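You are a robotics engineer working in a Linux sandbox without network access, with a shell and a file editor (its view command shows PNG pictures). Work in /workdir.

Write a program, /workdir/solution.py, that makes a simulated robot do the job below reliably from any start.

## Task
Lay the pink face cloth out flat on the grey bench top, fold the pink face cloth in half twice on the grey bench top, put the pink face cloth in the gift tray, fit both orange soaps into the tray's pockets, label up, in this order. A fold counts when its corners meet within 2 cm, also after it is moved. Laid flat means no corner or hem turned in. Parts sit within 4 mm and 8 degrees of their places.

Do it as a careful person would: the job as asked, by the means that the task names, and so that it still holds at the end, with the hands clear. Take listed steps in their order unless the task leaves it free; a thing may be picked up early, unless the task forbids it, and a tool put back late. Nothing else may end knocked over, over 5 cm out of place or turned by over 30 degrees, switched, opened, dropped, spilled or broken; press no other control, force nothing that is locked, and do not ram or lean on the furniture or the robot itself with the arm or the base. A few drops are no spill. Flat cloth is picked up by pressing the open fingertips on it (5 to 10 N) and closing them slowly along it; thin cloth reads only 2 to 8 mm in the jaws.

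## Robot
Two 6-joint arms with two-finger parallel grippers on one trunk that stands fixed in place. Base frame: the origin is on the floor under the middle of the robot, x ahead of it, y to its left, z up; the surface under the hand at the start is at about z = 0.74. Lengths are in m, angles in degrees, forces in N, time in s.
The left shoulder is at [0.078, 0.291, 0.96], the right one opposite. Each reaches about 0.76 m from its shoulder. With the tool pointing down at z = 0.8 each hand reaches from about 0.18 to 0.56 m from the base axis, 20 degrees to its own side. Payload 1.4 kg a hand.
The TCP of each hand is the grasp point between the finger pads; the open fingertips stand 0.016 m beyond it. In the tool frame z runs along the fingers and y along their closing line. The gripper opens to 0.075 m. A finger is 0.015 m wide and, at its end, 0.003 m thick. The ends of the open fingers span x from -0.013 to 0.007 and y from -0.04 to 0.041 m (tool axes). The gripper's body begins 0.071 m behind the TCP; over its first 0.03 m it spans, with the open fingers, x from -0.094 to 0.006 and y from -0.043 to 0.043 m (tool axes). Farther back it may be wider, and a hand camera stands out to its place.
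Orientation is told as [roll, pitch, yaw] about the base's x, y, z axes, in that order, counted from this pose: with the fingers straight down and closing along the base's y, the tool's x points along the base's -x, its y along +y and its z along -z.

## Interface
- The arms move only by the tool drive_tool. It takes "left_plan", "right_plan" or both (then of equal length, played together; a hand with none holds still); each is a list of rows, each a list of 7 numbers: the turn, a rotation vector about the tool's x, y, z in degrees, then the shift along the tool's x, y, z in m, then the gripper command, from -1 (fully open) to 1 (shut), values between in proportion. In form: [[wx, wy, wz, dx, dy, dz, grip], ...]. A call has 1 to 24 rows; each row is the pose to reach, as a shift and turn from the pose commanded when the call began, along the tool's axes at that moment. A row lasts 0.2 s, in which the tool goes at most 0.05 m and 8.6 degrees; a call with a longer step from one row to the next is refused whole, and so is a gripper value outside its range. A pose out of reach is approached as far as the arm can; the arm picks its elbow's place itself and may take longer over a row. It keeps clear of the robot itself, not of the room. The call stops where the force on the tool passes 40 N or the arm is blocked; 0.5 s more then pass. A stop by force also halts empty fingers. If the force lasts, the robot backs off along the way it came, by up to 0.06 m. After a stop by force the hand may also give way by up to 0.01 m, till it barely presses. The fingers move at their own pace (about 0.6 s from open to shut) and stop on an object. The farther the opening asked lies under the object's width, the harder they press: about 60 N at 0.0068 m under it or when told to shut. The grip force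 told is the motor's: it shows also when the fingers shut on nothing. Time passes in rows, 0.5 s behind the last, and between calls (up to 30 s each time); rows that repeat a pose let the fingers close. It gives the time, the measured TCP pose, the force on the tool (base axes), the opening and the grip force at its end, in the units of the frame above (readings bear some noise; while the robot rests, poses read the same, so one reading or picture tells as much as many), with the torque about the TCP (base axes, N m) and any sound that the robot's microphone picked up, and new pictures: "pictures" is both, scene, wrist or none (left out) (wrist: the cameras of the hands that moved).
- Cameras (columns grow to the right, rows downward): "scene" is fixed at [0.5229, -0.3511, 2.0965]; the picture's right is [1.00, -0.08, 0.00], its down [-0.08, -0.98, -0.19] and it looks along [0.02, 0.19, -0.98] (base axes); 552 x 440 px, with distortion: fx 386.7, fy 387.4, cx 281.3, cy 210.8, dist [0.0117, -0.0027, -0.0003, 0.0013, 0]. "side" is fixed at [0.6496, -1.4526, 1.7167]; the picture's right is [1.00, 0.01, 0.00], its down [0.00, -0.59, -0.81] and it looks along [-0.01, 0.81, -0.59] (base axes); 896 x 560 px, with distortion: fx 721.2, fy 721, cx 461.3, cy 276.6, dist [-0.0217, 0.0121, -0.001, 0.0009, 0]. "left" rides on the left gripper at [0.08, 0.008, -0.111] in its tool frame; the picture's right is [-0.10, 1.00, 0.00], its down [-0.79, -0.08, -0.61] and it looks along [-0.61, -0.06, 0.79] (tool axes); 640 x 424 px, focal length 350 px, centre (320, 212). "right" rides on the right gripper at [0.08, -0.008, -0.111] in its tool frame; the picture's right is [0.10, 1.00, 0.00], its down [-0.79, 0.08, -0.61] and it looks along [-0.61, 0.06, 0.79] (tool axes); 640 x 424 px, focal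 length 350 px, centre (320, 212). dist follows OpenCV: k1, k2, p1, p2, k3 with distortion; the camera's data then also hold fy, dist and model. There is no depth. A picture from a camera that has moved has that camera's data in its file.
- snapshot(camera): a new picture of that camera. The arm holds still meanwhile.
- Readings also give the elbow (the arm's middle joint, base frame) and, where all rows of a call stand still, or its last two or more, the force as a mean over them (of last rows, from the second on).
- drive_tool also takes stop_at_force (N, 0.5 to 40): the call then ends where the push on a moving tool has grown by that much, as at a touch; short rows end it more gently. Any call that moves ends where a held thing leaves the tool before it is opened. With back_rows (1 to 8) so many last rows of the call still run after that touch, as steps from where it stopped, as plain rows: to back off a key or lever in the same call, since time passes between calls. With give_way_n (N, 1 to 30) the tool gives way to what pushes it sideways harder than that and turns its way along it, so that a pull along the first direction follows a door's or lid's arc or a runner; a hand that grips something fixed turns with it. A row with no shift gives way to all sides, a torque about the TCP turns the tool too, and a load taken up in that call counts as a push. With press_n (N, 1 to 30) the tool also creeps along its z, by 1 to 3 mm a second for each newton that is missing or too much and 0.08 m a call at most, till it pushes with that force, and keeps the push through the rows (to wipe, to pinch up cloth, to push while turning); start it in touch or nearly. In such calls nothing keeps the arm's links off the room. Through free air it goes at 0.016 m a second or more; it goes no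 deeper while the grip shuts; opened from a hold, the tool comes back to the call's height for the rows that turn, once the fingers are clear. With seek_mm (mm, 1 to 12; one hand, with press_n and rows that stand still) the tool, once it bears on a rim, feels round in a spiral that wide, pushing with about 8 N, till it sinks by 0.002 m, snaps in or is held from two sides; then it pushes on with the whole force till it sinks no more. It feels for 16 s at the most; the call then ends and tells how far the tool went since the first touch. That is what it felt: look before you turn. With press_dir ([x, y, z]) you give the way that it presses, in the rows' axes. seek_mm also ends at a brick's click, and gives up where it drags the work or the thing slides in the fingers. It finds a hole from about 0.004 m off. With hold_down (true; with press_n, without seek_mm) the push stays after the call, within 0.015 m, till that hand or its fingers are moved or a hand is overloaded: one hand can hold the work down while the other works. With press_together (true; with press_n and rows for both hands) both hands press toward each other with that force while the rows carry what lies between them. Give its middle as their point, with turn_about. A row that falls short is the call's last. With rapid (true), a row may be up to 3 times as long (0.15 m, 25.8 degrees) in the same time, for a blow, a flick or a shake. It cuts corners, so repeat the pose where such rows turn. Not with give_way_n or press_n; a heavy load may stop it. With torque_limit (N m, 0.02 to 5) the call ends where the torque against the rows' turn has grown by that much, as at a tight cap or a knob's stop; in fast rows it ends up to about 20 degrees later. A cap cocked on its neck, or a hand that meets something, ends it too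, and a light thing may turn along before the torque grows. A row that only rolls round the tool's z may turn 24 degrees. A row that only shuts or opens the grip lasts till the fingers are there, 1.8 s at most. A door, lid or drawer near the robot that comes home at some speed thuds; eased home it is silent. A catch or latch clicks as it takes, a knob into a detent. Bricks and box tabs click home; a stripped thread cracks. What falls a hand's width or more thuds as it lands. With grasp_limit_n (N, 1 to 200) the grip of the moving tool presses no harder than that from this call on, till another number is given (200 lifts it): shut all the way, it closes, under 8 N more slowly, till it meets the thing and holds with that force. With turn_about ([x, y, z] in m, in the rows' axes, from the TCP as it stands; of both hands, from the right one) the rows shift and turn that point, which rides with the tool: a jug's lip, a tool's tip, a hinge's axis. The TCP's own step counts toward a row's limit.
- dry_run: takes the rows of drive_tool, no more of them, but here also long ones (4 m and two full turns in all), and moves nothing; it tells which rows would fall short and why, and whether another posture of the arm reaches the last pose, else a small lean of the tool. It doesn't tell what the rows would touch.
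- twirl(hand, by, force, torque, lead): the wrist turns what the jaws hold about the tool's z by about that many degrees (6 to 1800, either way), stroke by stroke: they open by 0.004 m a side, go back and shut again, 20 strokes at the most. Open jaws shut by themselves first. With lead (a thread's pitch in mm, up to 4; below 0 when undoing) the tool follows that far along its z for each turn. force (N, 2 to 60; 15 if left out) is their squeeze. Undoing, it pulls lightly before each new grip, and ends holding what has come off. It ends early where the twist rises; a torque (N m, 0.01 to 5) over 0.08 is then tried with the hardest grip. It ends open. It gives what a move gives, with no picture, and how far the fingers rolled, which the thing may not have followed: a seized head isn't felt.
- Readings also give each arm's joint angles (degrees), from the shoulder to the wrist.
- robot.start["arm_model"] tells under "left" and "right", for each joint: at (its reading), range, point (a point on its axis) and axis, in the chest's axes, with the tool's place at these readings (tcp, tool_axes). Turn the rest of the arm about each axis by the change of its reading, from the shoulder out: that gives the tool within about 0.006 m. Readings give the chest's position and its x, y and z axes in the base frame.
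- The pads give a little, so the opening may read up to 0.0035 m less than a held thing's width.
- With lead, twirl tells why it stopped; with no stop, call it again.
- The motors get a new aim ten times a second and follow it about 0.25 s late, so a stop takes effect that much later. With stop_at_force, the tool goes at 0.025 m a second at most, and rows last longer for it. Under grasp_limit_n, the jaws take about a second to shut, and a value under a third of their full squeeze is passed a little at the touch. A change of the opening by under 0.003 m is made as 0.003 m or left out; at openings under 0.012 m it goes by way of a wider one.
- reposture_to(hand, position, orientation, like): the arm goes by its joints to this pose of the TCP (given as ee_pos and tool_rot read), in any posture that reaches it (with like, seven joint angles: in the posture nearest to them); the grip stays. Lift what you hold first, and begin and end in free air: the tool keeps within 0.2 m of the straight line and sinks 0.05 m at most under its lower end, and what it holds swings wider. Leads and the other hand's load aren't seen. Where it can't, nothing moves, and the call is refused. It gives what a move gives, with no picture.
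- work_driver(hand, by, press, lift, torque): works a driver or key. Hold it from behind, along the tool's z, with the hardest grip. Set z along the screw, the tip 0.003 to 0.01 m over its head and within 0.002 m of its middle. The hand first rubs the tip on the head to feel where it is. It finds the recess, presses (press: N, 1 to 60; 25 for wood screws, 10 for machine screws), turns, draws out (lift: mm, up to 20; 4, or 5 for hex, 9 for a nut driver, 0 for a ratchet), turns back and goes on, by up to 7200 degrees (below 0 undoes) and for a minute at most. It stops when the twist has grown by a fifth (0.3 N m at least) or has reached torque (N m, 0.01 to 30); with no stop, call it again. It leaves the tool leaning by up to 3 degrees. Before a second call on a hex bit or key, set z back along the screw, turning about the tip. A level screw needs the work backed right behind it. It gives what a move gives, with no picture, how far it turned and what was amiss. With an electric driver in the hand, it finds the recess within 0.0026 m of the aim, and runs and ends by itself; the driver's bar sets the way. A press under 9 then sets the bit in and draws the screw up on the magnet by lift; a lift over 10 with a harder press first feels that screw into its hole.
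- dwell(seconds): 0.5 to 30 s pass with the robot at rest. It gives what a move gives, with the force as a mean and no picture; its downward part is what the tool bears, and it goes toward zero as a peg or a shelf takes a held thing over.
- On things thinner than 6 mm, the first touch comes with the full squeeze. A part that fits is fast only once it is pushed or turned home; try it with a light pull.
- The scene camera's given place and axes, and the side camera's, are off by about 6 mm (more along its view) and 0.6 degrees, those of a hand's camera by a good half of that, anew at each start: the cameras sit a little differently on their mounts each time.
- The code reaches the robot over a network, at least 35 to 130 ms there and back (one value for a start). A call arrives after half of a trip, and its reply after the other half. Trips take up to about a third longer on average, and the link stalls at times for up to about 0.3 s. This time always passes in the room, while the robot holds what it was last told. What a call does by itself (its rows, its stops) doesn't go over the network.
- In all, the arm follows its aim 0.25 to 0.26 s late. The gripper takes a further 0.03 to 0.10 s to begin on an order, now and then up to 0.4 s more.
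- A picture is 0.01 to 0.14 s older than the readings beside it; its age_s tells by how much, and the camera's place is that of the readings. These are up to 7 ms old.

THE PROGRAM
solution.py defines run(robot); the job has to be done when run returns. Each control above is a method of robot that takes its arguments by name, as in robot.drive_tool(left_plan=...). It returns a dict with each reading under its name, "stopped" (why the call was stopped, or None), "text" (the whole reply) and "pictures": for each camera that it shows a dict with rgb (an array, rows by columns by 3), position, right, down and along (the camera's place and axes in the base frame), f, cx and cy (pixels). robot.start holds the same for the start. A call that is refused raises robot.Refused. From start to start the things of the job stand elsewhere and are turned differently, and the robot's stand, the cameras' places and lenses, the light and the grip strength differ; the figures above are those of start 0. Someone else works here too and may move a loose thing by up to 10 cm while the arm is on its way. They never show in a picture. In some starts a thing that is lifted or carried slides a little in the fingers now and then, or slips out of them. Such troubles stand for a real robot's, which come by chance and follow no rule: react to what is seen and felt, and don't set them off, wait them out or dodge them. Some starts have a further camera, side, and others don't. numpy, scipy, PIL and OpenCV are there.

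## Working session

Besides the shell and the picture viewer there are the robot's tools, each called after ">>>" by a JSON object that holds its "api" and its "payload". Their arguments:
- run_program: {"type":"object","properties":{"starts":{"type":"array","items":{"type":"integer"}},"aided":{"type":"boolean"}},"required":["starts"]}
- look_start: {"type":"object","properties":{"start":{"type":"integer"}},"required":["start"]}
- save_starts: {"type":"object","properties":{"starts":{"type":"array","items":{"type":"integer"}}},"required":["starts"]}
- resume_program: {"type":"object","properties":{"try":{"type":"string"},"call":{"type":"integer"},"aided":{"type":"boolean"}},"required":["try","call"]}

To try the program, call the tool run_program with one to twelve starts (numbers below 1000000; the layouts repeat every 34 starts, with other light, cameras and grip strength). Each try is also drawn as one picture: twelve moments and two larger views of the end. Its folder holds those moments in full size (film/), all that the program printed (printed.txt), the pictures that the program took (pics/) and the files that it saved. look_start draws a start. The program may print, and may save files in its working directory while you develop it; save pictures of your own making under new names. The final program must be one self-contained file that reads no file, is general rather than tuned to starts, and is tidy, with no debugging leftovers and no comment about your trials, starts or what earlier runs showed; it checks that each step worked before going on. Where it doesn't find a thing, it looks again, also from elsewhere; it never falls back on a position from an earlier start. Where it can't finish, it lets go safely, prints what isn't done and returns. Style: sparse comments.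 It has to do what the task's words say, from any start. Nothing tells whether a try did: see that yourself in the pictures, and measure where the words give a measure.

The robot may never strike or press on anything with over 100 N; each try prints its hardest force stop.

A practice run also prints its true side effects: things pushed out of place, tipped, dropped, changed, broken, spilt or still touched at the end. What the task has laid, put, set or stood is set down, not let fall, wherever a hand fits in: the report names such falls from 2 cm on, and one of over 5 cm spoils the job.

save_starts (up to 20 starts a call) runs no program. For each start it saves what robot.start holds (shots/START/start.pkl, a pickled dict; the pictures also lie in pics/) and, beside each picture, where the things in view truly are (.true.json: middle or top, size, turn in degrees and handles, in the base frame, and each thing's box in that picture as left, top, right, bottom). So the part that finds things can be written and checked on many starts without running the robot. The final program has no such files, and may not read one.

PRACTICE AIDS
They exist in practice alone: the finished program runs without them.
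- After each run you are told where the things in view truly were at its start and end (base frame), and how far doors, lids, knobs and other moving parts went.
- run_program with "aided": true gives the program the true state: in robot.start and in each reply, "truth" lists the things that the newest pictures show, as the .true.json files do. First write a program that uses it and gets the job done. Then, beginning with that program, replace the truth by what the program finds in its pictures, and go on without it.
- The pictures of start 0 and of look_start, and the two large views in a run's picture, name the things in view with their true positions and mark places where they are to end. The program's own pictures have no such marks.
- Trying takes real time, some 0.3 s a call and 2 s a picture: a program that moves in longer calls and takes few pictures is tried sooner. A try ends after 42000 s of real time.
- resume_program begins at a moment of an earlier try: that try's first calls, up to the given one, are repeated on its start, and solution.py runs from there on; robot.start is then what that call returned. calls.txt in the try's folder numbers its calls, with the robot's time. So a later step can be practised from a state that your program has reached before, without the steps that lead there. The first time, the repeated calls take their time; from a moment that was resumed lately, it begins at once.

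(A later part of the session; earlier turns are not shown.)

```bash
cd /workdir; cat src/x14.py src/x15.py src/z_dev.py; sed -n 278,332p src/e_cloth.py
```

```text
def defaults():
    VAR.update(k=1, attempts=10, corner=15, soap_attempts=5, feel=4.0, bias={1:0.001,2:0.001,4:-0.003}, post=0.01,
               o=-0.0105, past=-0.005, single=0.003, skew=-0.002, slide=0.115, top=0.145, topx=-0.04, push1=6.0, step1=0.003, d1=0.027, s1=0.022, shut=0.0012,
               d2=0.034, s2=0.05, step2=0.006, out2=20, past2=0.003, u2=0.007, push2=8.0,
               d3=0.04, s3=0.055, step3=0.012, back3=0.02, push3=8.0, low3=0.01, off=0.015, rim=0.125,
               lay={1:((0.06,(0.11,0.085),(0.1,0.06)),(0.04,(0.062,0.075),(0.04,0.068)),(0.02,(0.022,0.055),(0.012,0.04))),
                    2:((0.06,(0.062,0.088)),(0.04,(0.042,0.08),(0.022,0.062)),(0.02,(0.011,0.045)))})
def views(job, targets, u, v, tag, slopes):
    for slope in slopes:
        goals={h:job.outlook(h,xy,way,slope,0.17) for h,(xy,way) in targets.items()}; goals={h:g for h,g in goals.items() if g}
        if goals and job.rig.travel(goals,SPAN,hold=1,pictures='wrist'): dev_state(f'{tag}{slope}',u,v)
        else: log('  no view',tag,slope)
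def run(robot):
    try: main(robot)
    except Exception: log('  | EXC',traceback.format_exc()[-600:])
STARTS=[2,3,12,22,9,8,19,26,5,10,4,33]
def view(job,tag,xy,way,slope,hands,u,v):
    for h in hands:
        g=job.outlook(h,xy,way,slope,0.16)
        if g and job.rig.travel({h:g},SPAN,hold=1,pictures='wrist'):
            dev_view(job,tag,h,xy,way); job.rig.rise([h],0.1); return h
    log('  no view',tag)
def main(robot):
    dev_reply(robot.start); n=which(robot); i=STARTS.index(n) if n in STARTS else 0; defaults()
    V=[dict(d3=0.04),dict(d3=0.03,rim=0.132)][i%2]; VAR.update(V); log('VAR',V)
    rig=Rig(robot); job=Cloth(rig)
    for _ in range(2):
        VAR['pairs']=None
        o=job.spread(); q,u,v=job.frame_of(o)
        job.first_fold(o); o=job.look()
        if o.area<0.58*CLOTH**2: break
    else: return
    q,u,v=job.frame_of(o); dev_state('fold1',u,v)
    view(job,'stripR',q[2],v,45,['right'],u,v); rig.park(['right']); view(job,'stripL',q[3],-v,45,['left'],u,v)
    for _ in range(3):
        job.second_fold(o); o=job.look(); dev_state('fold2',u,v)
        if o.area<0.45*CLOTH**2: break
    if o.area>0.36*CLOTH**2: return
    q,u,v=job.frame_of(o)
    view(job,'packR',q[2],v,48,['right'],u,v); rig.park(['right']); inward=-v
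    for _ in range(2):
        o,inward=job.present(o,inward); q,u,v=job.frame_of(o,inward)
        view(job,'packL',q[3],-v,48,['left'],u,v); rig.park(['left'])
        job.stow(o,inward); o=job.look(); w=VAR['uv'][0]; dev_state('stow',*VAR['uv'])
        log('off centre',np.array(VAR['uv'])@(o.centre-points_of(job.tray,BED)[:2]),'area',round(o.area/CLOTH**2,3),'overhang',round(job.overhang(o),3))
        if job.overhang(o)<0.06: break
    q,u,v=job.frame_of(o,w)
    for tag,way in (('trayOpen',-u),('trayHem',-v)):
        view(job,tag,q[3],way,58,['right','left'],u,v); rig.park()
import time, traceback
np.set_printoptions(precision=3, suppress=True, linewidth=220)
LOG = open('log.txt', 'w'); T0 = time.time(); TRUTH = {}; NOW = [0]; VAR = {}
def log(*a): print(*a, file=LOG, flush=True)
def dev_reply(r):
    NOW[0] = r.get('time_s', NOW[0])
    soaps = []
    for t in r.get('truth') or []:
        TRUTH[t['name']] = t
        if 'guest soap' in t['name']: soaps.append(t)
    if soaps: TRUTH['soaps'] = soaps
    extra = [l for l in r['text'].split('\n') if l.startswith(('stopped', 'left hand', 'right hand', 'sound', 'heard'))]
    if extra: log('  |', str(extra)[:230])
def dev_show(rig, hands, tag):
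    for h in ([hands] if isinstance(hands, str) else hands):
        p, R = rig.pose(h); L = rig.reply
        log(f"  {tag:7s} t={L['time_s']:.0f} {h[0]} p={p} e={((p - rig.arms[h].goal[0]) * 1000).round(1)} rot={np.round(L[h + '_tool_rot'])} F={np.round(L.get(h + '_mean force', L[h + '_wrist_force']))} w={L[h + '_width']} ff={L[h + '_finger_force']}")
def dev_side(rig):
    try: dev_reply(rig.robot.snapshot(camera='side'))
    except Exception: pass
def dev_outline(o):
    c = TRUTH.get('pink face cloth'); s = ''
    if c:
        oc = np.array(c['own_corners']); s = f"open={c['lies_open']} top={c['top_z']} oc={oc.round(3).tolist()}"
    log(f"LOOK t={NOW[0]:.0f}/{time.time() - T0:.0f} area={o.area / CLOTH ** 2:.2f} angles={[round(k.angle) for k in o.corners]} {s}")
def dev_gaps(tag, u, v):
    c = TRUTH.get('pink face cloth')
    if not c: return
    oc = np.array(c['own_corners']); B = np.array([u, v])
    log('GAPS', tag, ' '.join(f"{i}-{j}:{((B @ (oc[i, :2] - oc[j, :2])) * 1000).round().astype(int).tolist()}" for i, j in ((1, 0), (2, 3), (0, 3), (1, 2))), 'z', ((oc[:, 2] - BENCH) * 1000).round().astype(int).tolist(), 'max', round(1000 * max(norm(a[:2] - b[:2]) for a in oc for b in oc)))
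def which(robot):
    k = np.array(robot.start['pictures']['scene']['position'])
    return min(KEYS, key=lambda i: np.linalg.norm(KEYS[i] - k))

def dev_pose(pose): return f"{(pose[0] * 1000).round(1)} {Rot.from_matrix(pose[1]).as_euler('xyz', degrees=True).round(1)}".replace('  ', ' ')
def dev_misfit():
    t = TRUTH.get('wooden gift tray')
    if not t: return ''
    tray = level_pose(t['centre'], 0.772, t['yaw'])
    fits = [(misfit(level_pose(s['centre'], s['centre'][2], s['yaw']), tray, k), s['tilt']) for s in TRUTH.get('soaps', []) for k in (0, 1)]
    return ' '.join(f"true {(f[0][0] * 1000).round(1)} {f[0][1]:.0f} {f[1]}" for f in fits if norm(f[0][0][:2]) < 0.04) + f" tray {t['centre'][:2]} {t['yaw']}"

def dev_resync(rig):
    for h in HANDS:
        R = tool(55 * SIGN[h]); p = over((0.21, 0.53 * SIGN[h]), 0.17, R)
        rig.reply = rig.robot.reposture_to(hand=h, position=p.tolist(), orientation=Rot.from_matrix(R @ DOWN).as_euler('xyz', degrees=True).tolist())
        rig.arms[h].sent = rig.arms[h].goal = (p, R)
def true_pairs(u, v):
    """fold 1: {hand: top - bottom}"""
    oc = np.array(TRUTH['pink face cloth']['own_corners']); k = np.argsort(-oc[:, :2] @ v); out = {}
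    for h, pair in zip(HANDS, (k[:2], k[2:])):
        b, t = pair[np.argsort(oc[pair, 2])]; out[h] = (t, b)
    return out
def dev_state(tag, u, v):
    c = TRUTH['pink face cloth']; oc = np.array(c['own_corners']); B = np.array([u, v]); P = VAR.get('pairs')
    if not P: return
    r = lambda a: np.round(np.asarray(a) * 1000).astype(int).tolist()
    A, Bq, C, D = P['right'][1], P['right'][0], P['left'][0], P['left'][1]
    d = lambda i, j: r(B @ (oc[i, :2] - oc[j, :2]))
    far = norm(oc[A, :2] - oc[D, :2]) > 0.15
    log('ST', tag, f"B-A{d(Bq, A)} C-D{d(C, D)}" if far else f"B{d(Bq, A)} C{d(C, A)} D{d(D, A)} max={round(1000 * max(norm(a[:2] - b[:2]) for a in oc for b in oc))}",
        'z', r(oc[[A, Bq, C, D], 2] - BENCH), 'A', r(B @ oc[A, :2]), *(['D', r(B @ oc[D, :2])] if far else []), 'top', r(c['top_z'] - BENCH), f't={NOW[0]:.0f}')
    SHOTS.append((NOW[0], tag, oc[[A, Bq, C, D]].tolist())); __import__('json').dump(SHOTS, open('shots.json', 'w'))
SHOTS = []
dev_gaps = dev_state
def dev_track(tag, job, u, v):
    """own corners (ordered as at the flat look) and fingertips, in u, v"""
    oc = np.array(TRUTH['pink face cloth']['own_corners'])[VAR['order']]; B = np.array([u, v])
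    r = lambda a: np.round(np.asarray(a) * 1000).astype(int).tolist()
    f = lambda p: r(np.r_[B @ p[:2], p[2] - BENCH])
    log('TR', tag, 'L tip', f(tips(*job.rig.pose('left'))), 'C', f(oc[0]), 'D', f(oc[3]), 'sh', r(B @ job.shift['left']), '| R tip', f(tips(*job.rig.pose('right'))), 'B', f(oc[1]), 'A', f(oc[2]), 'sh', r(B @ job.shift['right']), 'top', r(TRUTH['pink face cloth']['top_z'] - BENCH))
def dev_order(quad):
    oc = np.array(TRUTH['pink face cloth']['own_corners'])[:, :2]
    VAR['order'] = k = [int(np.argmin(np.linalg.norm((oc - oc.mean(0)) - (q - quad.mean(0)), axis=1))) for q in quad]
    VAR['pairs'] = dict(left=(k[0], k[3]), right=(k[1], k[2]))
def dev_bite(job, spots, u, v):
    job.rig.stay(HANDS, pictures='wrist'); dev_reply(job.rig.robot.snapshot(camera='scene')); dev_track('pinch', job, u, v)
    oc = np.array(TRUTH['pink face cloth']['own_corners'])[VAR['order']]
    log('BITE', *[f"{h[0]} gauged {(s.at - s.mark) @ u * 1000:.0f} true {265 - (oc[j, :2] - oc[i, :2]) @ u * 1000:.0f}" for (h, s), (i, j) in zip(spots.items(), ((0, 3), (1, 2)))])
def dev_view(job, tag, hand, xy, way):
    P = VAR['pairs']; oc = np.array(TRUTH['pink face cloth']['own_corners'])[[P['right'][1], P['right'][0], P['left'][0], P['left'][1]]]
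    rig = job.rig; pic = dict(rig.reply['pictures'][hand]); pic['rgb'] = np.asarray(pic['rgb'], np.uint8)
    __import__('pickle').dump(dict(pic=pic, pose=rig.pose(hand), hand=hand, xy=xy + job.shift[hand], way=way, oc=oc, mounts=rig.arms[hand].mounts, floor=job.floor[hand]), open(f'view_{tag}_{NOW[0]:.0f}.pkl', 'wb'))
    log('  view', tag, hand)
        drags = []
        for corner, other, sign in ((a, b, 1), (b, a, -1)):
            for x in np.arange(0.0, 0.26, 0.03):
                for y in np.arange(-0.13, 0.2, 0.03):
                    to = self.place(x, y)
                    swing, buckle = swing_of(corner.xy, outline.centre, to)
                    if buckle < 20 and norm(to - corner.xy) > 0.05:
                        end = to + rz(math.radians(swing))[:2, :2] @ (other.xy - corner.xy)
                        cost = (norm(to - self.place(0.04, 0.13 * sign)) ** 2
                                + norm(end - self.place(0.04, -0.13 * sign)) ** 2
                                + 20 * min((end - self.near) @ self.ahead + 0.03, 0) ** 2)
                        drags.append((cost + 0.01 * self.staleness(corner.xy) + 0.001 * buckle, corner, to))
        return drags

    def drags_to_open(self, outline):
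        """Long outward drags, by the corners that look most like the cloth's own."""
        drags = []
        for corner in outline.corners:
            for x, y, cost in ((-0.03, 0.12, 0), (-0.03, 0.04, 3), (0, -0.12, 15), (0.24, 0.17, 45), (0.2, -0.1, 55)):
                to = self.place(x, y)
                way = to - corner.xy
                if norm(way) > 0.08:
                    cost += (2 * max(corner.angle - 100, 0) + 15 * self.staleness(corner.xy)
                             + 20 * unit(way) @ corner.inward + 250 * (corner.xy - outline.centre) @ self.ahead
                             + 200 * max(0.23 - norm(way), 0) + 1.5 * swing_of(corner.xy, outline.centre, to)[1])
                    drags.append((cost, corner, to))
        return drags

    def within_reach(self, drags):
        """For each corner its cheapest drag that a hand can make: (hand, spot, where to)."""
        options, done = {}, set()
        for _, corner, to in sorted(drags, key=lambda d: d[0]):
            at = corner.xy + 0.02 * corner.inward
            if corner not in options:
                options[corner] = [(*o, h) for h in HANDS
                                   for o in grasps(h, at + self.shift[h], across(corner.inward), 60)[:1]]
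            usable = [o for o in options[corner] if norm(to - base_of(o[2])[:2]) < 0.62]
            if usable and corner not in done:
                done.add(corner)
                _, R, hand = min(usable, key=lambda o: o[0])
                yield hand, Spot(at, corner.xy, R), to

    def drag(self, outline, hand, spot, to):
        self.tried.append(spot.mark)
        self.doubled = []
        log('PULL', hand, spot.mark, to)  #DEV
        if self.pinch(outline.points, {hand: spot}, 0.044, 3):
            way, azimuth = to - spot.mark, bearing(to - base_of(hand)[:2])
            yaw = wrap(yaw_of(spot.R) - azimuth) + swing_of(spot.mark, outline.centre, to)[0]
            if self.carry({hand: [(spot.at + 0.15 * way, 0.04)]}, {hand: spot.R}, 0.03):
                self.carry({hand: [(spot.at + 0.9 * way, 0.025), (spot.at + way, 0.007)]},
                           {hand: tool(azimuth + np.clip(yaw, -95, 95))}, 0.03)
        self.let_go([hand])

    def moves(self, outline):
```

```bash
cd /workdir; for r in 027 033 034 035 036 037; do echo "== $r"; grep -E "^ST|STOW|TRIAL|pinch  |regrip|EXC|^==" runs/${r}_start10/log.txt | cut -c1-130 | head -40; done; cat src/x24.py; sed -n 1,60p src/x25.py
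```

```text
== 027
ST fold2 B[0, -8] C[8, -7] D[-5, 6] max=18 z [3, 8, 14, 27] A [478, -7] top 43 t=179
STOW
  pinch   t=202 r p=[0.44  0.025 0.761] e=[ 4.3 -7.8  8.4] rot=[46.  1. -3.] F=[-6. -9. 17.] w=0.0112 ff=50.0
ST held B[-1, -6] C[9, -18] D[-4, -18] max=20 z [3, 3, 9, 34] A [486, 34] top 48 t=203
ST down B[-2, -6] C[8, -13] D[-1, -9] max=16 z [20, 20, 33, 58] A [570, 297] top 62 t=212
ST low B[-2, -6] C[10, -12] D[0, -3] max=15 z [17, 17, 32, 56] A [574, 301] top 62 t=214
ST stow B[-2, -15] C[4, -15] D[-7, -1] max=17 z [9, 12, 24, 38] A [581, 272] top 45 t=222
ST tray46 B[-2, -15] C[4, -15] D[-7, -1] max=17 z [9, 12, 24, 38] A [581, 272] top 45 t=226
== 033
ST fold2 B[0, -8] C[8, -7] D[-5, 6] max=18 z [3, 8, 14, 27] A [478, -7] top 43 t=179
ST step B[0, -8] C[7, -7] D[-6, 5] max=18 z [3, 10, 17, 24] A [478, -7] top 44 t=195
ST step B[0, -7] C[7, -7] D[-7, 1] max=16 z [3, 9, 13, 22] A [479, 7] top 43 t=198
ST step B[0, -6] C[5, -10] D[-10, 0] max=18 z [3, 8, 13, 21] A [479, 16] top 47 t=202
ST step B[1, -12] C[8, -18] D[-9, -15] max=19 z [61, 72, 80, 97] A [477, 29] top 131 t=204
ST step B[6, -22] C[11, -26] D[-1, -16] max=28 z [7, 14, 20, 33] A [379, -537] top 64 t=211
ST step B[10, -20] C[21, -21] D[14, -6] max=29 z [7, 11, 19, 48] A [378, -535] top 61 t=216
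ST step B[10, -23] C[19, -28] D[15, -11] max=33 z [7, 10, 17, 39] A [378, -535] top 59 t=218
ST stow B[10, -23] C[20, -27] D[15, -12] max=33 z [7, 9, 17, 39] A [378, -535] top 59 t=224
== 034
ST fold2 B[0, -8] C[8, -7] D[-5, 6] max=18 z [3, 8, 14, 27] A [478, -8] top 43 t=179
STOW
  pinch   t=202 r p=[0.369 0.045 0.754] e=[-6.1 -1.4  1.3] rot=[-45.   0.  93.] F=[-6. -4. 13.] w=0.009 ff=49.8
ST held B[1, -8] C[8, -7] D[-5, 7] max=19 z [3, 8, 14, 29] A [475, -8] top 48 t=202
ST up B[15, -21] C[27, -21] D[39, -8] max=40 z [27, 56, 56, 81] A [407, 1] top 187 t=205
ST over B[9, -23] C[24, -23] D[38, -12] max=40 z [25, 56, 56, 82] A [525, 266] top 188 t=208
ST down B[-6, -24] C[13, -24] D[29, -14] max=36 z [8, 13, 13, 38] A [530, 263] top 145 t=210
ST down B[5, -27] C[18, -23] D[20, -13] max=29 z [7, 8, 9, 17] A [530, 263] top 111 t=212
ST down B[6, -26] C[18, -23] D[21, -12] max=30 z [8, 8, 14, 24] A [530, 263] top 88 t=213
ST down B[6, -26] C[18, -23] D[21, -10] max=29 z [8, 8, 14, 28] A [531, 263] top 75 t=214
ST low B[6, -26] C[18, -23] D[19, -10] max=29 z [8, 8, 15, 32] A [531, 263] top 66 t=216
ST stow B[6, -26] C[18, -23] D[19, -10] max=29 z [8, 8, 14, 28] A [531, 263] top 51 t=225
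== 035
ST fold2 B[0, -8] C[8, -7] D[-5, 6] max=18 z [3, 8, 14, 27] A [478, -8] top 43 t=179
  pinch   t=201 l p=[0.425 0.109 0.755] e=[1.6 6.6 2.6] rot=[-44.  -2.  -0.] F=[ 1.  5. 14.] w=0.0085 ff=34.1
ST held B[0, -8] C[8, -8] D[-1, 11] max=21 z [3, 8, 14, 26] A [478, -11] top 39 t=202
ST lift B[1, -8] C[8, -8] D[0, 7] max=17 z [3, 8, 14, 22] A [475, -18] top 88 t=204
ST up B[8, -28] C[11, -38] D[16, -45] max=47 z [14, 23, 28, 63] A [462, 40] top 157 t=206
ST down B[-3, -25] C[0, -38] D[7, -59] max=59 z [3, 3, 3, 35] A [473, 26] top 124 t=208
ST down B[-3, -24] C[0, -37] D[5, -55] max=55 z [3, 3, 3, 32] A [473, 25] top 99 t=210
ST down B[-6, -21] C[1, -54] D[5, -34] max=54 z [3, 3, 3, 33] A [475, 21] top 70 t=211
ST down B[-11, -6] C[-4, -28] D[-1, -4] max=28 z [3, 3, 8, 30] A [481, 3] top 47 t=212
ST down B[-11, -6] C[-4, -26] D[-1, -1] max=26 z [3, 3, 13, 30] A [481, 3] top 36 t=214
  | EXC 3]+0.05*unit(q[0]-q[3]),-v,bearing(u),0.04,45,0.012,[(0.075,0.115),(0.05,0.09),(0.025,0.06),(0.005,0.035),(-0.005,0.016)])
== 036
ST fold2 B[0, -8] C[8, -7] D[-5, 6] max=18 z [3, 8, 14, 27] A [478, -8] top 43 t=179
STOW
  pinch   t=203 r p=[0.441 0.025 0.762] e=[4.9 0.7 9.6] rot=[ 49.  -6. -10.] F=[-4. -5. 15.] w=0.009 ff=46.1
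ST held B[1, -6] C[8, -14] D[-4, -6] max=16 z [2, 6, 19, 33] A [483, 18] top 44 t=204
ST up B[18, 13] C[17, 12] D[7, 30] max=31 z [145, 154, 172, 176] A [458, 53] top 176 t=207
ST over B[19, -22] C[20, -34] D[13, -49] max=51 z [158, 159, 172, 162] A [381, 561] top 172 t=210
ST down B[20, -17] C[20, -29] D[14, -44] max=47 z [121, 118, 130, 120] A [382, 544] top 130 t=212
ST down B[20, -10] C[22, -21] D[14, -37] max=39 z [96, 87, 100, 90] A [383, 510] top 105 t=214
ST down B[17, -4] C[17, -16] D[11, -31] max=33 z [72, 64, 77, 66] A [386, 483] top 87 t=215
ST down B[14, 4] C[14, -8] D[8, -23] max=28 z [53, 49, 62, 51] A [389, 466] top 73 t=216
ST open B[12, -2] C[17, -13] D[8, -29] max=30 z [48, 49, 60, 46] A [388, 467] top 68 t=218
ST open B[12, -33] C[16, -45] D[8, -45] max=48 z [47, 48, 49, 29] A [391, 463] top 62 t=219
ST open B[12, -32] C[16, -45] D[9, -45] max=48 z [46, 48, 48, 27] A [389, 459] top 60 t=220
ST open B[3, -28] C[6, -40] D[0, -34] max=40 z [48, 50, 44, 28] A [396, 440] top 57 t=222
ST open B[4, -29] C[7, -41] D[-1, -35] max=42 z [49, 49, 41, 27] A [396, 440] top 57 t=224
ST stow B[4, -29] C[7, -41] D[-1, -35] max=42 z [49, 49, 41, 27] A [396, 440] top 57 t=230
== 037
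ST fold2 B[8, 0] C[7, 8] D[-6, -5] max=18 z [3, 8, 14, 27] A [8, 478] top 43 t=179
ST pressed B[0, -7] C[8, -6] D[-4, 9] max=19 z [3, 8, 15, 27] A [478, -8] top 43 t=191
ST swivel B[7, 1] C[5, 9] D[-10, -1] max=18 z [3, 8, 15, 26] A [446, 156] top 41 t=201
STOW
  pinch   t=227 r p=[0.351 0.086 0.759] e=[-1.8 12.1  8.6] rot=[-49. -32. 116.] F=[-5. -3. 13.] w=0.0088 ff=51.3
ST held B[8, 1] C[6, 9] D[-14, 3] max=22 z [3, 8, 15, 25] A [457, 170] top 40 t=228
ST up B[14, 17] C[28, 20] D[40, 25] max=47 z [42, 54, 66, 100] A [378, 145] top 188 t=231
ST over B[15, 16] C[25, 18] D[39, 25] max=46 z [42, 52, 63, 97] A [607, 339] top 187 t=235
ST down B[13, 14] C[22, 16] D[33, 23] max=40 z [3, 13, 24, 58] A [614, 338] top 148 t=237
ST down B[11, 4] C[15, 2] D[2, 6] max=16 z [4, 12, 24, 49] A [620, 355] top 132 t=238
ST down B[7, 3] C[6, 1] D[-17, 6] max=24 z [16, 28, 45, 55] A [624, 356] top 114 t=239
ST down B[3, 2] C[1, -1] D[-22, 4] max=24 z [8, 14, 23, 28] A [589, 359] top 95 t=241
ST down B[2, 1] C[-2, -1] D[-26, 4] max=28 z [8, 15, 24, 29] A [589, 359] top 66 t=242
ST down B[-1, 1] C[-6, 0] D[-29, 4] max=30 z [8, 15, 24, 28] A [589, 359] top 44 t=243
ST stow B[0, 1] C[-4, 0] D[-27, 5] max=28 z [8, 15, 24, 28] A [588, 358] top 42 t=252

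def trial(self, outline, hand, edge, inward, yaw, bite, out, step, land, low=0.004):
    rig=self.rig; quad,u,v=self.frame_of(outline); at=edge+bite*inward; k=np.sign(left_of(heading(yaw))@inward)
    turns=self.steady(hand,(at,yaw,0),(at-0.03*inward,yaw,8*k),(at,yaw,out*k),least=0); log('  pitch', round(math.degrees(math.asin(-turns[0][2, 0]))))
    VAR['most']=math.sin(math.radians(out))
    spot=Spot(at,edge,turns[0],inward,step); spot.radius=0.05
    if self.pinch(quad,{hand:spot},min(bite+0.026,SPAN),4,True,push=VAR['push3']):
        R=spot.stop(0,0)[3]
        def go(stops,tag): self.carry({hand:[(spot.at+x*inward,z) for x,z in stops]},{hand:R},0.014,hold=1,pictures='wrist'); dev_state(tag,u,v)
        rig.stay([hand], pictures='wrist'); dev_state('held',u,v)
        go([(0.01,0.04),(0.035,0.08)],'lift'); go([(0.06,0.11),(0.06,0.15)],'up'); dev_side(rig)
        for s in land: go([s],'down')
        dev_show(rig,hand,'low')
        pin=Spot(spot.at+land[-1][0]*inward,None,spot.R,inward,step); pin.trim=spot.trim
        self.unroll({hand:pin},low,bite+0.016,lambda w:0.0,VAR['unpush'])
    self.let_go([hand],0.05); o=self.look(); dev_state('stow',u,v); return o
def main(robot):
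    dev_reply(robot.start); defaults(); VAR['chunks']=1
    rig=Rig(robot); dev_resync(rig); job=Cloth(rig)
    o=job.look(); q,u,v=job.frame_of(o)
    oc=np.array(TRUTH['pink face cloth']['own_corners']); A,B,C,D=np.argsort(oc[:,2]); VAR['pairs']=dict(left=(C,D),right=(B,A)); VAR['order']=[C,B,A,D]; dev_state('fold2',u,v)
    trial(job,o,'left',q[3]+0.05*unit(q[0]-q[3]),-v,bearing(u),0.04,45,0.012,[(0.075,0.115),(0.05,0.09),(0.025,0.06),(0.005,0.035),(-0.005,0.016)])

def flip_stow(self, outline):
    log('STOW')
    rig, hand = self.rig, 'right'
    quad, u, v = self.frame_of(outline)
    bite = VAR['d3']
    at = quad[2] + VAR['s3'] * unit(quad[1] - quad[2]) + bite * v
    azimuth = bearing(self.tray[0] - base_of(hand)) - 55

    def landing(tray, at):
        trail, overhang = heading(azimuth + wrap(bearing(tray[1][:, 0]) - azimuth, 90)), quad.mean(0) - at
        return points_of(tray, BED)[:2] - (overhang @ v + VAR['back3']) * trail - (overhang @ u) * left_of(trail), trail

    end, trail = landing(self.tray, at)
    poses = (at, bearing(u), 0), (at - 0.025 * v, bearing(u), 8), (at, bearing(u), 44), (end, bearing(trail) + 90, -VAR['out3'])
    turns = self.steady(hand, *poses) or self.steady(hand, *poses[:3])
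    if not turns:
        raise Failed('the folded cloth is out of reach')
    log('  pitch', round(math.degrees(math.asin(-turns[0][2, 0]))), 'trail', bearing(trail))
    spot = Spot(at, quad[2] - 0.03 * u, turns[0], v, VAR['step3'])
    leant = turn_of(-math.radians(VAR['out3']) * np.r_[u, 0]) @ spot.R

    def down(tray, stops):
        end, trail = landing(tray, spot.at)
        return ({hand: [(end + x * trail, *rest) for x, *rest in stops]},
                {hand: rz(math.radians(bearing(trail) - bearing(-v))) @ leant})

    rig.travel({hand: self.paths(*down(self.tray, [(0.02, 0.1)]))[hand][0][:2]}, 0.06, hold=1, pictures='wrist')
    shift = np.r_[self.shift[hand], 0]
    seen = sight_tray(rig.hand_view(hand), (self.tray[0] + shift, self.tray[1]))
    log('  tray', None if seen is None else (seen[0] - self.tray[0] - shift) * 1000); DBG.clear()
    if self.pinch(quad, {hand: spot}, min(bite + 0.018, SPAN), 4, True, push=VAR['push3']):
        tray = self.tray if seen is None else (seen[0] - np.r_[self.shift[hand], 0], seen[1])
        rig.stay([hand], pictures='wrist')
        dev_gaps('held', u, v)
        if (self.carry({hand: [(spot.at + 0.01 * v, 0.05, None, spot.stop(0, 0)[3]), (spot.at + 0.04 * v, 0.1), (spot.at + 0.05 * v, 0.15)]},
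                       {hand: spot.R}, pictures='wrist') and not dev_gaps('up', u, v)
                and self.carry(*down(tray, [(VAR['down'][0][0], 0.15)]), 0.025, hold=1, pictures='wrist')):
            end, trail = landing(tray, spot.at); VAR['uv'] = left_of(trail), trail; dev_gaps('over', *VAR['uv'])
            for stop in VAR['down'][1:]:
                self.carry(*down(tray, [stop]), 0.014, hold=1, pictures='wrist'); dev_gaps('down', *VAR['uv'])
            pin = Spot(end, None, rz(math.radians(bearing(trail) - bearing(-v))) @ spot.R, trail, VAR['unstep3'])
            for ws,z,dx in VAR['open']:
                pin.at=end-dx*trail
                self.carry({hand:[pin.stop(w,z) for w in ws]},None,0.01,hold=1,pictures='wrist'); dev_gaps('open', *VAR['uv'])
    self.let_go([hand], 0.05)
def main(robot):
    dev_reply(robot.start); defaults()
    VAR.update(d3=0.04, s3=0.04, out3=40, back3=0.005, unstep3=0.007, down=[(0.075,0.15),(0.06,0.1),(0.035,0.068),(0.012,0.042),(0.0,0.024)],
       open=[([0.016,0.022],0.018,0),([0.03,0.038,0.046],0.018,0),([0.046],0.02,0.012),([0.03],0.03,0.03),([0.03],0.06,0.035)])
    rig=Rig(robot); dev_resync(rig); job=Cloth(rig)
    o=job.look(); q,u,v=job.frame_of(o)
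    oc=np.array(TRUTH['pink face cloth']['own_corners']); A,B,C,D=np.argsort(oc[:,2]); VAR['pairs']=dict(left=(C,D),right=(B,A)); VAR['order']=[C,B,A,D]; dev_state('fold2',u,v)
    flip_stow(job,o); o=job.look(); dev_state('stow',*VAR['uv']); log('off centre',np.array(VAR['uv'])@(o.centre-points_of(job.tray,BED)[:2]),'area',o.area/CLOTH**2); dev_side(rig)
```

```bash
cd /workdir; for n in 2 3 4 5 8 9 10 12 19 22 26 33; do echo "== $n"; grep -E "^ST (fold2|held|stow)" runs/028_start$n/log.txt | cut -c1-110; done; cat src/x13.py | head -30
```

```text
== 2
ST fold2 B[-1, -7] C[-17, 2] D[36, 103] max=117 z [3, 14, 19, 3] A [450, -5] top 39 t=193
ST held B[-3, -2] C[-18, -9] D[53, 101] max=117 z [3, 10, 40, 3] A [444, 117] top 40 t=223
ST stow B-A[8, 5] C-D[-46, -153] z [8, 23, 37, 31] A [653, -150] D [682, 4] top 55 t=243
== 3
ST fold2 B-A[-6, -2] C-D[-52, -178] z [4, 14, 30, 3] A [486, -27] D [520, 159] top 35 t=264
ST fold2 B[-4, -4] C[-16, 2] D[31, 8] max=47 z [3, 11, 20, 7] A [482, -26] top 52 t=321
ST stow B[0, -6] C[-11, -12] D[13, 29] max=47 z [3, 11, 20, 7] A [314, 367] top 52 t=335
== 4
ST fold2 B[-11, -2] C[-12, 0] D[-2, 11] max=16 z [3, 12, 23, 24] A [501, -49] top 39 t=169
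ST held B[-12, 2] C[-2, -1] D[7, 11] max=21 z [3, 7, 34, 35] A [506, -5] top 41 t=208
ST stow B[5, 9] C[7, 7] D[17, 20] max=26 z [8, 15, 25, 26] A [350, 375] top 49 t=226
== 5
ST fold2 B[6, -2] C[13, 23] D[10, 41] max=43 z [3, 13, 18, 25] A [479, -91] top 41 t=198
ST held B[7, -2] C[15, 16] D[15, 33] max=36 z [5, 14, 28, 26] A [482, 0] top 48 t=228
ST stow B-A[9, -9] C-D[-16, -129] z [8, 24, 39, 38] A [659, -83] D [681, 72] top 54 t=246
== 8
ST fold2 B[-5, -8] C[-5, -7] D[-5, 7] max=15 z [3, 9, 19, 26] A [539, -53] top 37 t=188
ST held B[-6, 1] C[-3, -4] D[2, 4] max=9 z [3, 8, 14, 34] A [530, -50] top 42 t=210
ST stow B[2, 16] C[3, 10] D[5, 23] max=24 z [8, 16, 23, 28] A [642, -219] top 50 t=229
== 9
ST fold2 B[5, -11] C[-10, -14] D[-25, 2] max=32 z [3, 11, 16, 26] A [426, 163] top 42 t=258
ST held B[5, -10] C[-6, -9] D[-15, -3] max=21 z [3, 3, 9, 40] A [382, 253] top 40 t=298
ST stow B[66, -19] C[57, -32] D[45, -18] max=68 z [7, 38, 35, 38] A [390, 403] top 48 t=317
== 10
ST fold2 B[3, -5] C[11, 3] D[-2, 14] max=20 z [3, 9, 22, 24] A [476, -41] top 41 t=200
ST held B[1, -5] C[18, -5] D[6, 2] max=19 z [3, 6, 28, 29] A [483, 19] top 45 t=236
ST stow B[7, 7] C[16, 7] D[8, 19] max=21 z [8, 20, 44, 45] A [576, 257] top 50 t=255
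== 12
ST fold2 B[-27, -6] C[-3, 2] D[7, 10] max=38 z [3, 11, 9, 16] A [525, -76] top 35 t=222
ST held B[-19, 6] C[7, 4] D[12, -7] max=34 z [6, 20, 20, 46] A [515, -42] top 46 t=256
ST stow B[-25, 4] C[1, 7] D[6, 17] max=34 z [38, 46, 41, 51] A [350, 288] top 62 t=275
== 19
ST fold2 B[-7, -6] C[-10, 4] D[-4, 23] max=30 z [3, 10, 19, 25] A [483, -23] top 39 t=200
ST held B[-6, -4] C[0, 6] D[6, 20] max=26 z [3, 5, 31, 31] A [482, 12] top 38 t=229
ST stow B[4, 13] C[2, 22] D[12, 40] max=42 z [8, 19, 34, 44] A [615, -188] top 50 t=247
== 22
ST fold2 B[-12, -5] C[-18, -4] D[-20, 7] max=21 z [3, 11, 17, 26] A [471, 2] top 41 t=327
ST held B[-10, 7] C[-10, 5] D[-13, 4] max=14 z [3, 8, 15, 38] A [460, 65] top 40 t=362
ST stow B[1, 14] C[-6, 8] D[-6, 18] max=19 z [8, 14, 18, 30] A [675, -55] top 47 t=382
== 26
== 33
ST fold2 B[-2, -2] C[8, 5] D[24, 24] max=36 z [3, 10, 14, 18] A [522, -32] top 37 t=342
ST held B[2, 1] C[17, -5] D[34, 11] max=35 z [3, 10, 26, 29] A [522, -69] top 39 t=363
ST stow B[1, -6] C[11, -8] D[27, 7] max=29 z [8, 15, 28, 32] A [585, -34] top 51 t=381

STARTS=[2,3,12,19,22,26,5,9,10,8,4,33]
def main(robot):
    dev_reply(robot.start); n=which(robot); i=STARTS.index(n) if n in STARTS else 0
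    VAR.update(k=i, attempts=10, corner=[15,15,-15][i%3], soap_attempts=3,
               o=[0.008,0.012][i%2], skew=[0.0,0.008][i//2%2], past=0.005,
               d2=0.033, s2=0.065, lean2=13, past2=0.003, u2=0.007,
               d3=[0.03,0.04][i//2%2], lean3=[40,50][i//6],
               down=[[(0.09,0.125),(0.08,0.095),(0.04,0.055),(0.01,0.028),(0,0.017)],[(0.14,0.15),(0.135,0.12),(0.09,0.09),(0.045,0.055),(0.01,0.028),(0,0.017)]][i%2])
    VAR.update([dict(slide=0.065,top=0.145,topx=0.0),dict(slide=0.045,top=0.145,topx=0.02),dict(slide=0.0,top=0.11,topx=0.08)][i//4])
    log('VAR',{k:v for k,v in VAR.items() if k in('corner','o','skew','d3','lean3','slide')})
    rig=Rig(robot); job=Cloth(rig)
    for _ in range(2):
        o=job.spread(); q,u,v=job.frame_of(o)
        job.first_fold(o); o=job.look(); dev_gaps('fold1',u,v)
        if o.area<0.58*CLOTH**2: break
    else: return
    for _ in range(2):
        job.second_fold(o); o=job.look(); dev_gaps('fold2',u,v)
        if o.area<0.34*CLOTH**2: break
    else: return
    for _ in range(2):
        job.stow(o); o=job.look(); a=bearing(job.tray[0]-base_of('right'))+35; w=heading(a+wrap(bearing(job.tray[1][:,0])-a,90)); dev_gaps('stow',-left_of(w),w)
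        d=o.centre-points_of(job.tray,BED)[:2]; log('off centre',d@-left_of(w),d@w)
        if norm(d)<0.1: break
    else: return
    Soaps(rig).fill(); job.look(); dev_gaps('end',-left_of(w),w)
def run(robot):
    try: main(robot)
    except Exception: log('  | EXC',traceback.format_exc()[-500:])
```

```bash
cd /workdir; for n in 2 3 12 22; do grep LOOK runs/039_start$n/log.txt | tail -1 | cut -c1-40; ls -l --time-style=full-iso runs/039_start$n/film.png | cut -c30-70; done; ls -l --time-style=full-iso solution.py | cut -c30-70; grep -n -E "^ *(1[89][0-9]|20[0-9]) " runs/039_start12/calls.txt | cut -c1-70 | sed -n 1,30p; cat src/c_rig.py
```

```text
LOOK t=240/1759 area=0.28 angles=[109, 1
309 1970-01-01 00:00:00.000000000 +0000 r
LOOK t=447/3085 area=0.30 angles=[95, 10
759 1970-01-01 00:00:00.000000000 +0000 r
LOOK t=363/2760 area=0.26 angles=[99, 12
949 1970-01-01 00:00:00.000000000 +0000 r
LOOK t=406/2966 area=0.28 angles=[88, 12
272 1970-01-01 00:00:00.000000000 +0000 r
8 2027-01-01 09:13:01.005294574 +0000 sol
180:180 258.1 s dry_run
181:181 259.6 s drive_tool
182:182 259.7 s dry_run
183:183 262.5 s drive_tool
184:184 262.7 s dry_run
185:185 264.1 s drive_tool
186:186 265.1 s drive_tool
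187:187 265.2 s dry_run
188:188 269.2 s drive_tool
189:189 269.4 s snapshot
190:190 270.0 s dry_run
191:191 275.3 s drive_tool
192:192 276.3 s drive_tool
193:193 276.4 s dry_run
194:194 281.7 s drive_tool
195:195 281.8 s dry_run
196:196 287.3 s drive_tool
197:197 288.7 s drive_tool
198:198 288.9 s dry_run
199:199 290.1 s drive_tool
200:200 291.2 s drive_tool
201:201 292.1 s drive_tool
202:202 292.2 s dry_run
203:203 293.5 s drive_tool
204:204 293.6 s dry_run
205:205 294.6 s drive_tool
206:206 294.7 s dry_run
207:207 298.3 s drive_tool
208:208 298.5 s dry_run
209:209 299.9 s drive_tool
# ---------------------------------------------------------------- motion

class Arm:
    """What one arm was told, what it is meant to do, and how it lags."""

    def __init__(self, pose, width):
        self.sent = self.goal = pose
        self.width = width
        self.adrift = False
        self.side = np.zeros(6)
        self.lead = np.array([-FRICTION, FRICTION])
        self.mounts = []
        self.grey = None


class Rig:
    """Moves the hands through absolute poses, leading each joint by its friction."""

    def __init__(self, robot):
        self.robot = robot
        self.reply = robot.start
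        self.scene = None, None
        self.has_side = 'side' in self.reply.get('pictures', {})
        self.arms = {h: Arm(self.pose(h), 0.0 if self.squeeze(h) > 3 else self.width(h)) for h in HANDS}
        for hand in HANDS:
            if hand in self.reply.get('pictures', {}):
                self.hand_view(hand)

    def pose(self, hand):
        R = Rot.from_euler('xyz', self.reply[hand + '_tool_rot'], degrees=True).as_matrix() @ DOWN
        return np.array(self.reply[hand + '_ee_pos'], float), R

    def width(self, hand):
        return self.reply[hand + '_width']

    def squeeze(self, hand):
        return self.reply[hand + '_finger_force']

    def aims(self, hand, poses, push):
        arm = self.arms[hand]
        before, aims = inverse(hand, *arm.goal), []
        for p, R, width in poses:
            q = inverse(hand, p, R)
            if q is not None and before is not None:
                arm.side = np.clip(arm.side + (q - before) / math.radians(0.25), -1, 1)
                lead = arm.lead.mean(0) + arm.side * (arm.lead[1] - arm.lead[0]) / 2
                if push:
                    lead = lead - push * forward(hand, q)[2][2] / STIFFNESS
                p, R, _ = forward(hand, q + lead)
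            aims.append((p, R, width))
            before = q
        return aims

    @staticmethod
    def subdivide(starts, paths, step, degrees):
        rows, now = {h: [] for h in paths}, dict(starts)
        for stops in zip(*paths.values()):
            legs, count = {}, 1
            for hand, stop in zip(paths, stops):
                p0, R0, w0 = now[hand]
                now[hand] = p, R, w = [old if new is None else new for old, new in zip(now[hand], stop)]
                legs[hand] = p0, R0, w0, p - p0, turn_between(R0, R), w - w0
                count = max(count, math.ceil(norm(p - p0) / step - 1e-6),
                            math.ceil(math.degrees(norm(legs[hand][4])) / degrees - 1e-6))
            for hand, (p0, R0, w0, dp, dr, dw) in legs.items():
                rows[hand] += [(p0 + f * dp, R0 @ turn_of(f * dr), w0 + f * dw)
                               for f in np.arange(1, count + 1) / count]
        return rows

    def plans(self, rows):
        plans = {}
        for hand, poses in rows.items():
            (p0, R0), before = self.arms[hand].sent, np.zeros(3)
            plan = plans[hand + '_plan'] = []
            for p, R, width in poses:
                turn = np.degrees(turn_between(R0, R))
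                before = min((turn, turn - 360 * unit(turn)), key=lambda t: norm(t - before))
                plan.append(np.r_[before, R0.T @ (p - p0), np.clip(round(1 - 2 * width / SPAN, 4), -1, 1)].tolist())
        return plans

    def feasible(self, rows):
        sparse = {h: r[::-math.ceil(len(r) / 24)][::-1] for h, r in rows.items()}
        text = self.robot.dry_run(**self.plans(sparse))['text']
        if 'fall short' in text: log('  | DRY', text[:200])  #DEV
        return 'fall short' not in text

    def move(self, paths, step=0.03, push=0.0, hold=0, check=False, pictures=None, **options):
        """Play paths of (position, orientation, opening), None keeping a value; True if not cut short."""
        arms = {h: self.arms[h] for h in paths}
        sides = {h: a.side for h, a in arms.items()}
        pace = 3 if options.get('rapid') else 1
        poses = self.subdivide({h: (*a.goal, a.width) for h, a in arms.items()}, paths, step, 7.5 * pace)
        aims = {h: self.aims(h, poses[h], push) for h in arms}
        rows = self.subdivide({h: (*a.sent, a.width) for h, a in arms.items()}, aims, 0.049 * pace, 8.4 * pace)
        if check and not self.feasible(rows):
            for hand, arm in arms.items():
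                arm.side = sides[hand]
            return False
        rows = {h: r + r[-1:] * hold for h, r in rows.items()}
        left = len(next(iter(rows.values())))
        while left:
            done = min(left, 24)
            extra = {'pictures': pictures} if pictures and done == left else {}
            self.reply = self.robot.drive_tool(**self.plans({h: r[:done] for h, r in rows.items()}),
                                               **options, **extra)
            dev_reply(self.reply)  #DEV
            short = re.findall(r'out of reach.*?row (\d+).*?short by ([\d.]+) m', self.reply['text'])
            if short:
                done = min(int(row) for row, _ in short)
            for hand, arm in arms.items():
                *arm.sent, arm.width = rows[hand][done - 1]
                arm.adrift |= bool(short)
            if self.reply['stopped'] or any(float(by) > 0.003 for _, by in short):
                for hand, arm in arms.items():
                    arm.goal, arm.side = self.pose(hand), np.zeros(6)
                    if self.reply['stopped']:
                        arm.sent = arm.goal
                return False
            rows, left = {h: r[done:] for h, r in rows.items()}, left - done
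        for hand, arm in arms.items():
            arm.goal = poses[hand][-1][:2]
        return True

    def stay(self, hands, rows=1, **options):
        return self.move({h: [(None, None, None)] * rows for h in hands}, **options)

    def grip(self, hands, width, **options):
        return self.move({h: [(None, None, width)] for h in hands}, **options)

    def travel(self, goals, width=None, then=None, **options):
        """Go to poses through free air along the joints' own arcs, and on through `then`."""
        paths = {}
        for hand, goal in goals.items():
            q0, q1 = inverse(hand, *self.arms[hand].goal), inverse(hand, *goal)
            paths[hand] = [(*goal, width)] if q0 is None else (q0, q1)
        count = 1
        for hand, ends in paths.items():
            if len(ends) == 2:
                (p0, R0), (p1, R1) = self.arms[hand].goal, goals[hand]
                count = max(count, math.ceil(norm(p1 - p0) / 0.037),
                            math.ceil(math.degrees(norm(turn_between(R0, R1))) / 7))
        for hand, ends in paths.items():
            if len(ends) == 2:
                floor = min(self.arms[hand].goal[0][2], goals[hand][0][2])
                steps = [forward(hand, ends[0] + (ends[1] - ends[0]) * k / count)[:2] for k in range(1, count + 1)]
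                paths[hand] = [(np.r_[p[:2], max(p[2], floor)], R, width) for p, R in steps]
            else:
                paths[hand] = ends * count
            paths[hand] += then[hand] if then else []
        return self.move(paths, step=0.044, check=True, **options)

    def settle(self, hands, within=0.002, tries=3, **options):
        """Work off what the joints' friction has left of the error."""
        for _ in range(tries):
            astray = []
            for hand in hands:
                arm, now = self.arms[hand], self.pose(hand)
                if norm(now[0] - arm.goal[0]) < within and norm(turn_between(now[1], arm.goal[1])) < 0.02:
                    continue
                wanted, reached = inverse(hand, *arm.goal), inverse(hand, *now)
                if wanted is None or reached is None:
                    continue
                astray.append(hand)
                for j, error in enumerate(wanted - reached):
                    if abs(error) > math.radians(0.07):
                        if abs(arm.side[j]) > 0.9:
                            arm.lead[int(arm.side[j] > 0), j] += 0.9 * error
                        arm.side[j] = math.copysign(1, error)
                arm.lead = np.clip(arm.lead, np.array([-FRICTION, FRICTION]) - 0.025,
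                                   np.array([-FRICTION, FRICTION]) + 0.025)
            if not astray:
                break
            self.stay(hands, 2, **options)

    def rise(self, hands, height, width=None):
        """Straight up until the fingertips are that high."""
        paths = {}
        for hand in hands:
            p, R = self.arms[hand].goal
            end = tips(p, R)
            if end[2] < BENCH + height - 0.002:
                paths[hand] = [(*leaning(hand, end[:2], height, R), width)]
        return self.move(paths) if paths else True

    def park(self, hands=HANDS):
        """Out of the way at the sides, with open fingers."""
        goals = {}
        for hand in hands:
            R = tool(55 * SIGN[hand])
            goal = over((0.21, 0.53 * SIGN[hand]), 0.17, R), R
            if norm(self.arms[hand].goal[0] - goal[0]) > 0.01:
                goals[hand] = goal
        self.rise(goals, 0.1)
        if goals and not self.travel(goals, SPAN):
            for hand in goals:
                self.arms[hand].adrift = True
        for hand, (p, R) in goals.items():
            arm = self.arms[hand]
            if arm.adrift:
                rpy = Rot.from_matrix(R @ DOWN).as_euler('xyz', degrees=True)
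                try:
                    self.reply = self.robot.reposture_to(hand=hand, position=p.tolist(), orientation=rpy.tolist())
                except self.robot.Refused:
                    continue
                dev_show(self, hand, 'reposture')  #DEV
                arm.sent = arm.goal = self.pose(hand) if self.reply['stopped'] else (p, R)
                arm.side, arm.adrift = np.zeros(6), False

    def hand_view(self, hand):
        """The hand camera's picture in the last reply, placed by the fingertips that it shows."""
        if hand not in self.reply.get('pictures', {}):
            self.stay([hand], pictures='wrist')
        arm, view = self.arms[hand], View(self.reply['pictures'][hand])
        p, R = self.pose(hand)
        if self.width(hand) > 0.035 and self.squeeze(hand) < 2:
            error = view.mount_error(p, R, self.width(hand))
            if error is not None:
                arm.mounts.append(error)
        if arm.mounts:
            view.at = view.at + R @ np.median(arm.mounts, 0)
        view.hide_gripper(p, R, self.width(hand))
        view.balance()
        return view

    def fixed_view(self, camera='scene'):
        reply = self.robot.snapshot(camera=camera)
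        dev_reply(reply)  #DEV
        view = View(reply['pictures'][camera])
        ahead = [[0.3, -0.3, BENCH], [0.75, -0.3, BENCH], [0.75, 0.35, BENCH], [0.3, 0.35, BENCH]]
        region = cv2.fillConvexPoly(np.zeros_like(view.seen), view.pixels(ahead).astype(np.int32), 1)
        view.balance(region > 0)
        return view

    def outlooks(self):
        """Views of the bench: the scene camera's first, then those from elsewhere."""
        self.park()
        if self.scene[0] is not self.reply:
            self.scene = self.reply, self.fixed_view()
        yield self.scene[1]
        yield self.fixed_view()
        if self.has_side:
            yield self.fixed_view('side')
        for y in (0.25, 0.0):
            for hand in HANDS:
                R = tool(0, 55)
                if self.travel({hand: leaning(hand, (0.4, y * SIGN[hand]), 0.4, R)}, hold=1, pictures='wrist'):
                    view = self.hand_view(hand)
                    self.park()
                    yield view

    def search(self, finder, what):
        for view in self.outlooks():
            found = finder(view)
            if found:
                return found
        raise Failed(f'{what} is not to be seen')
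```

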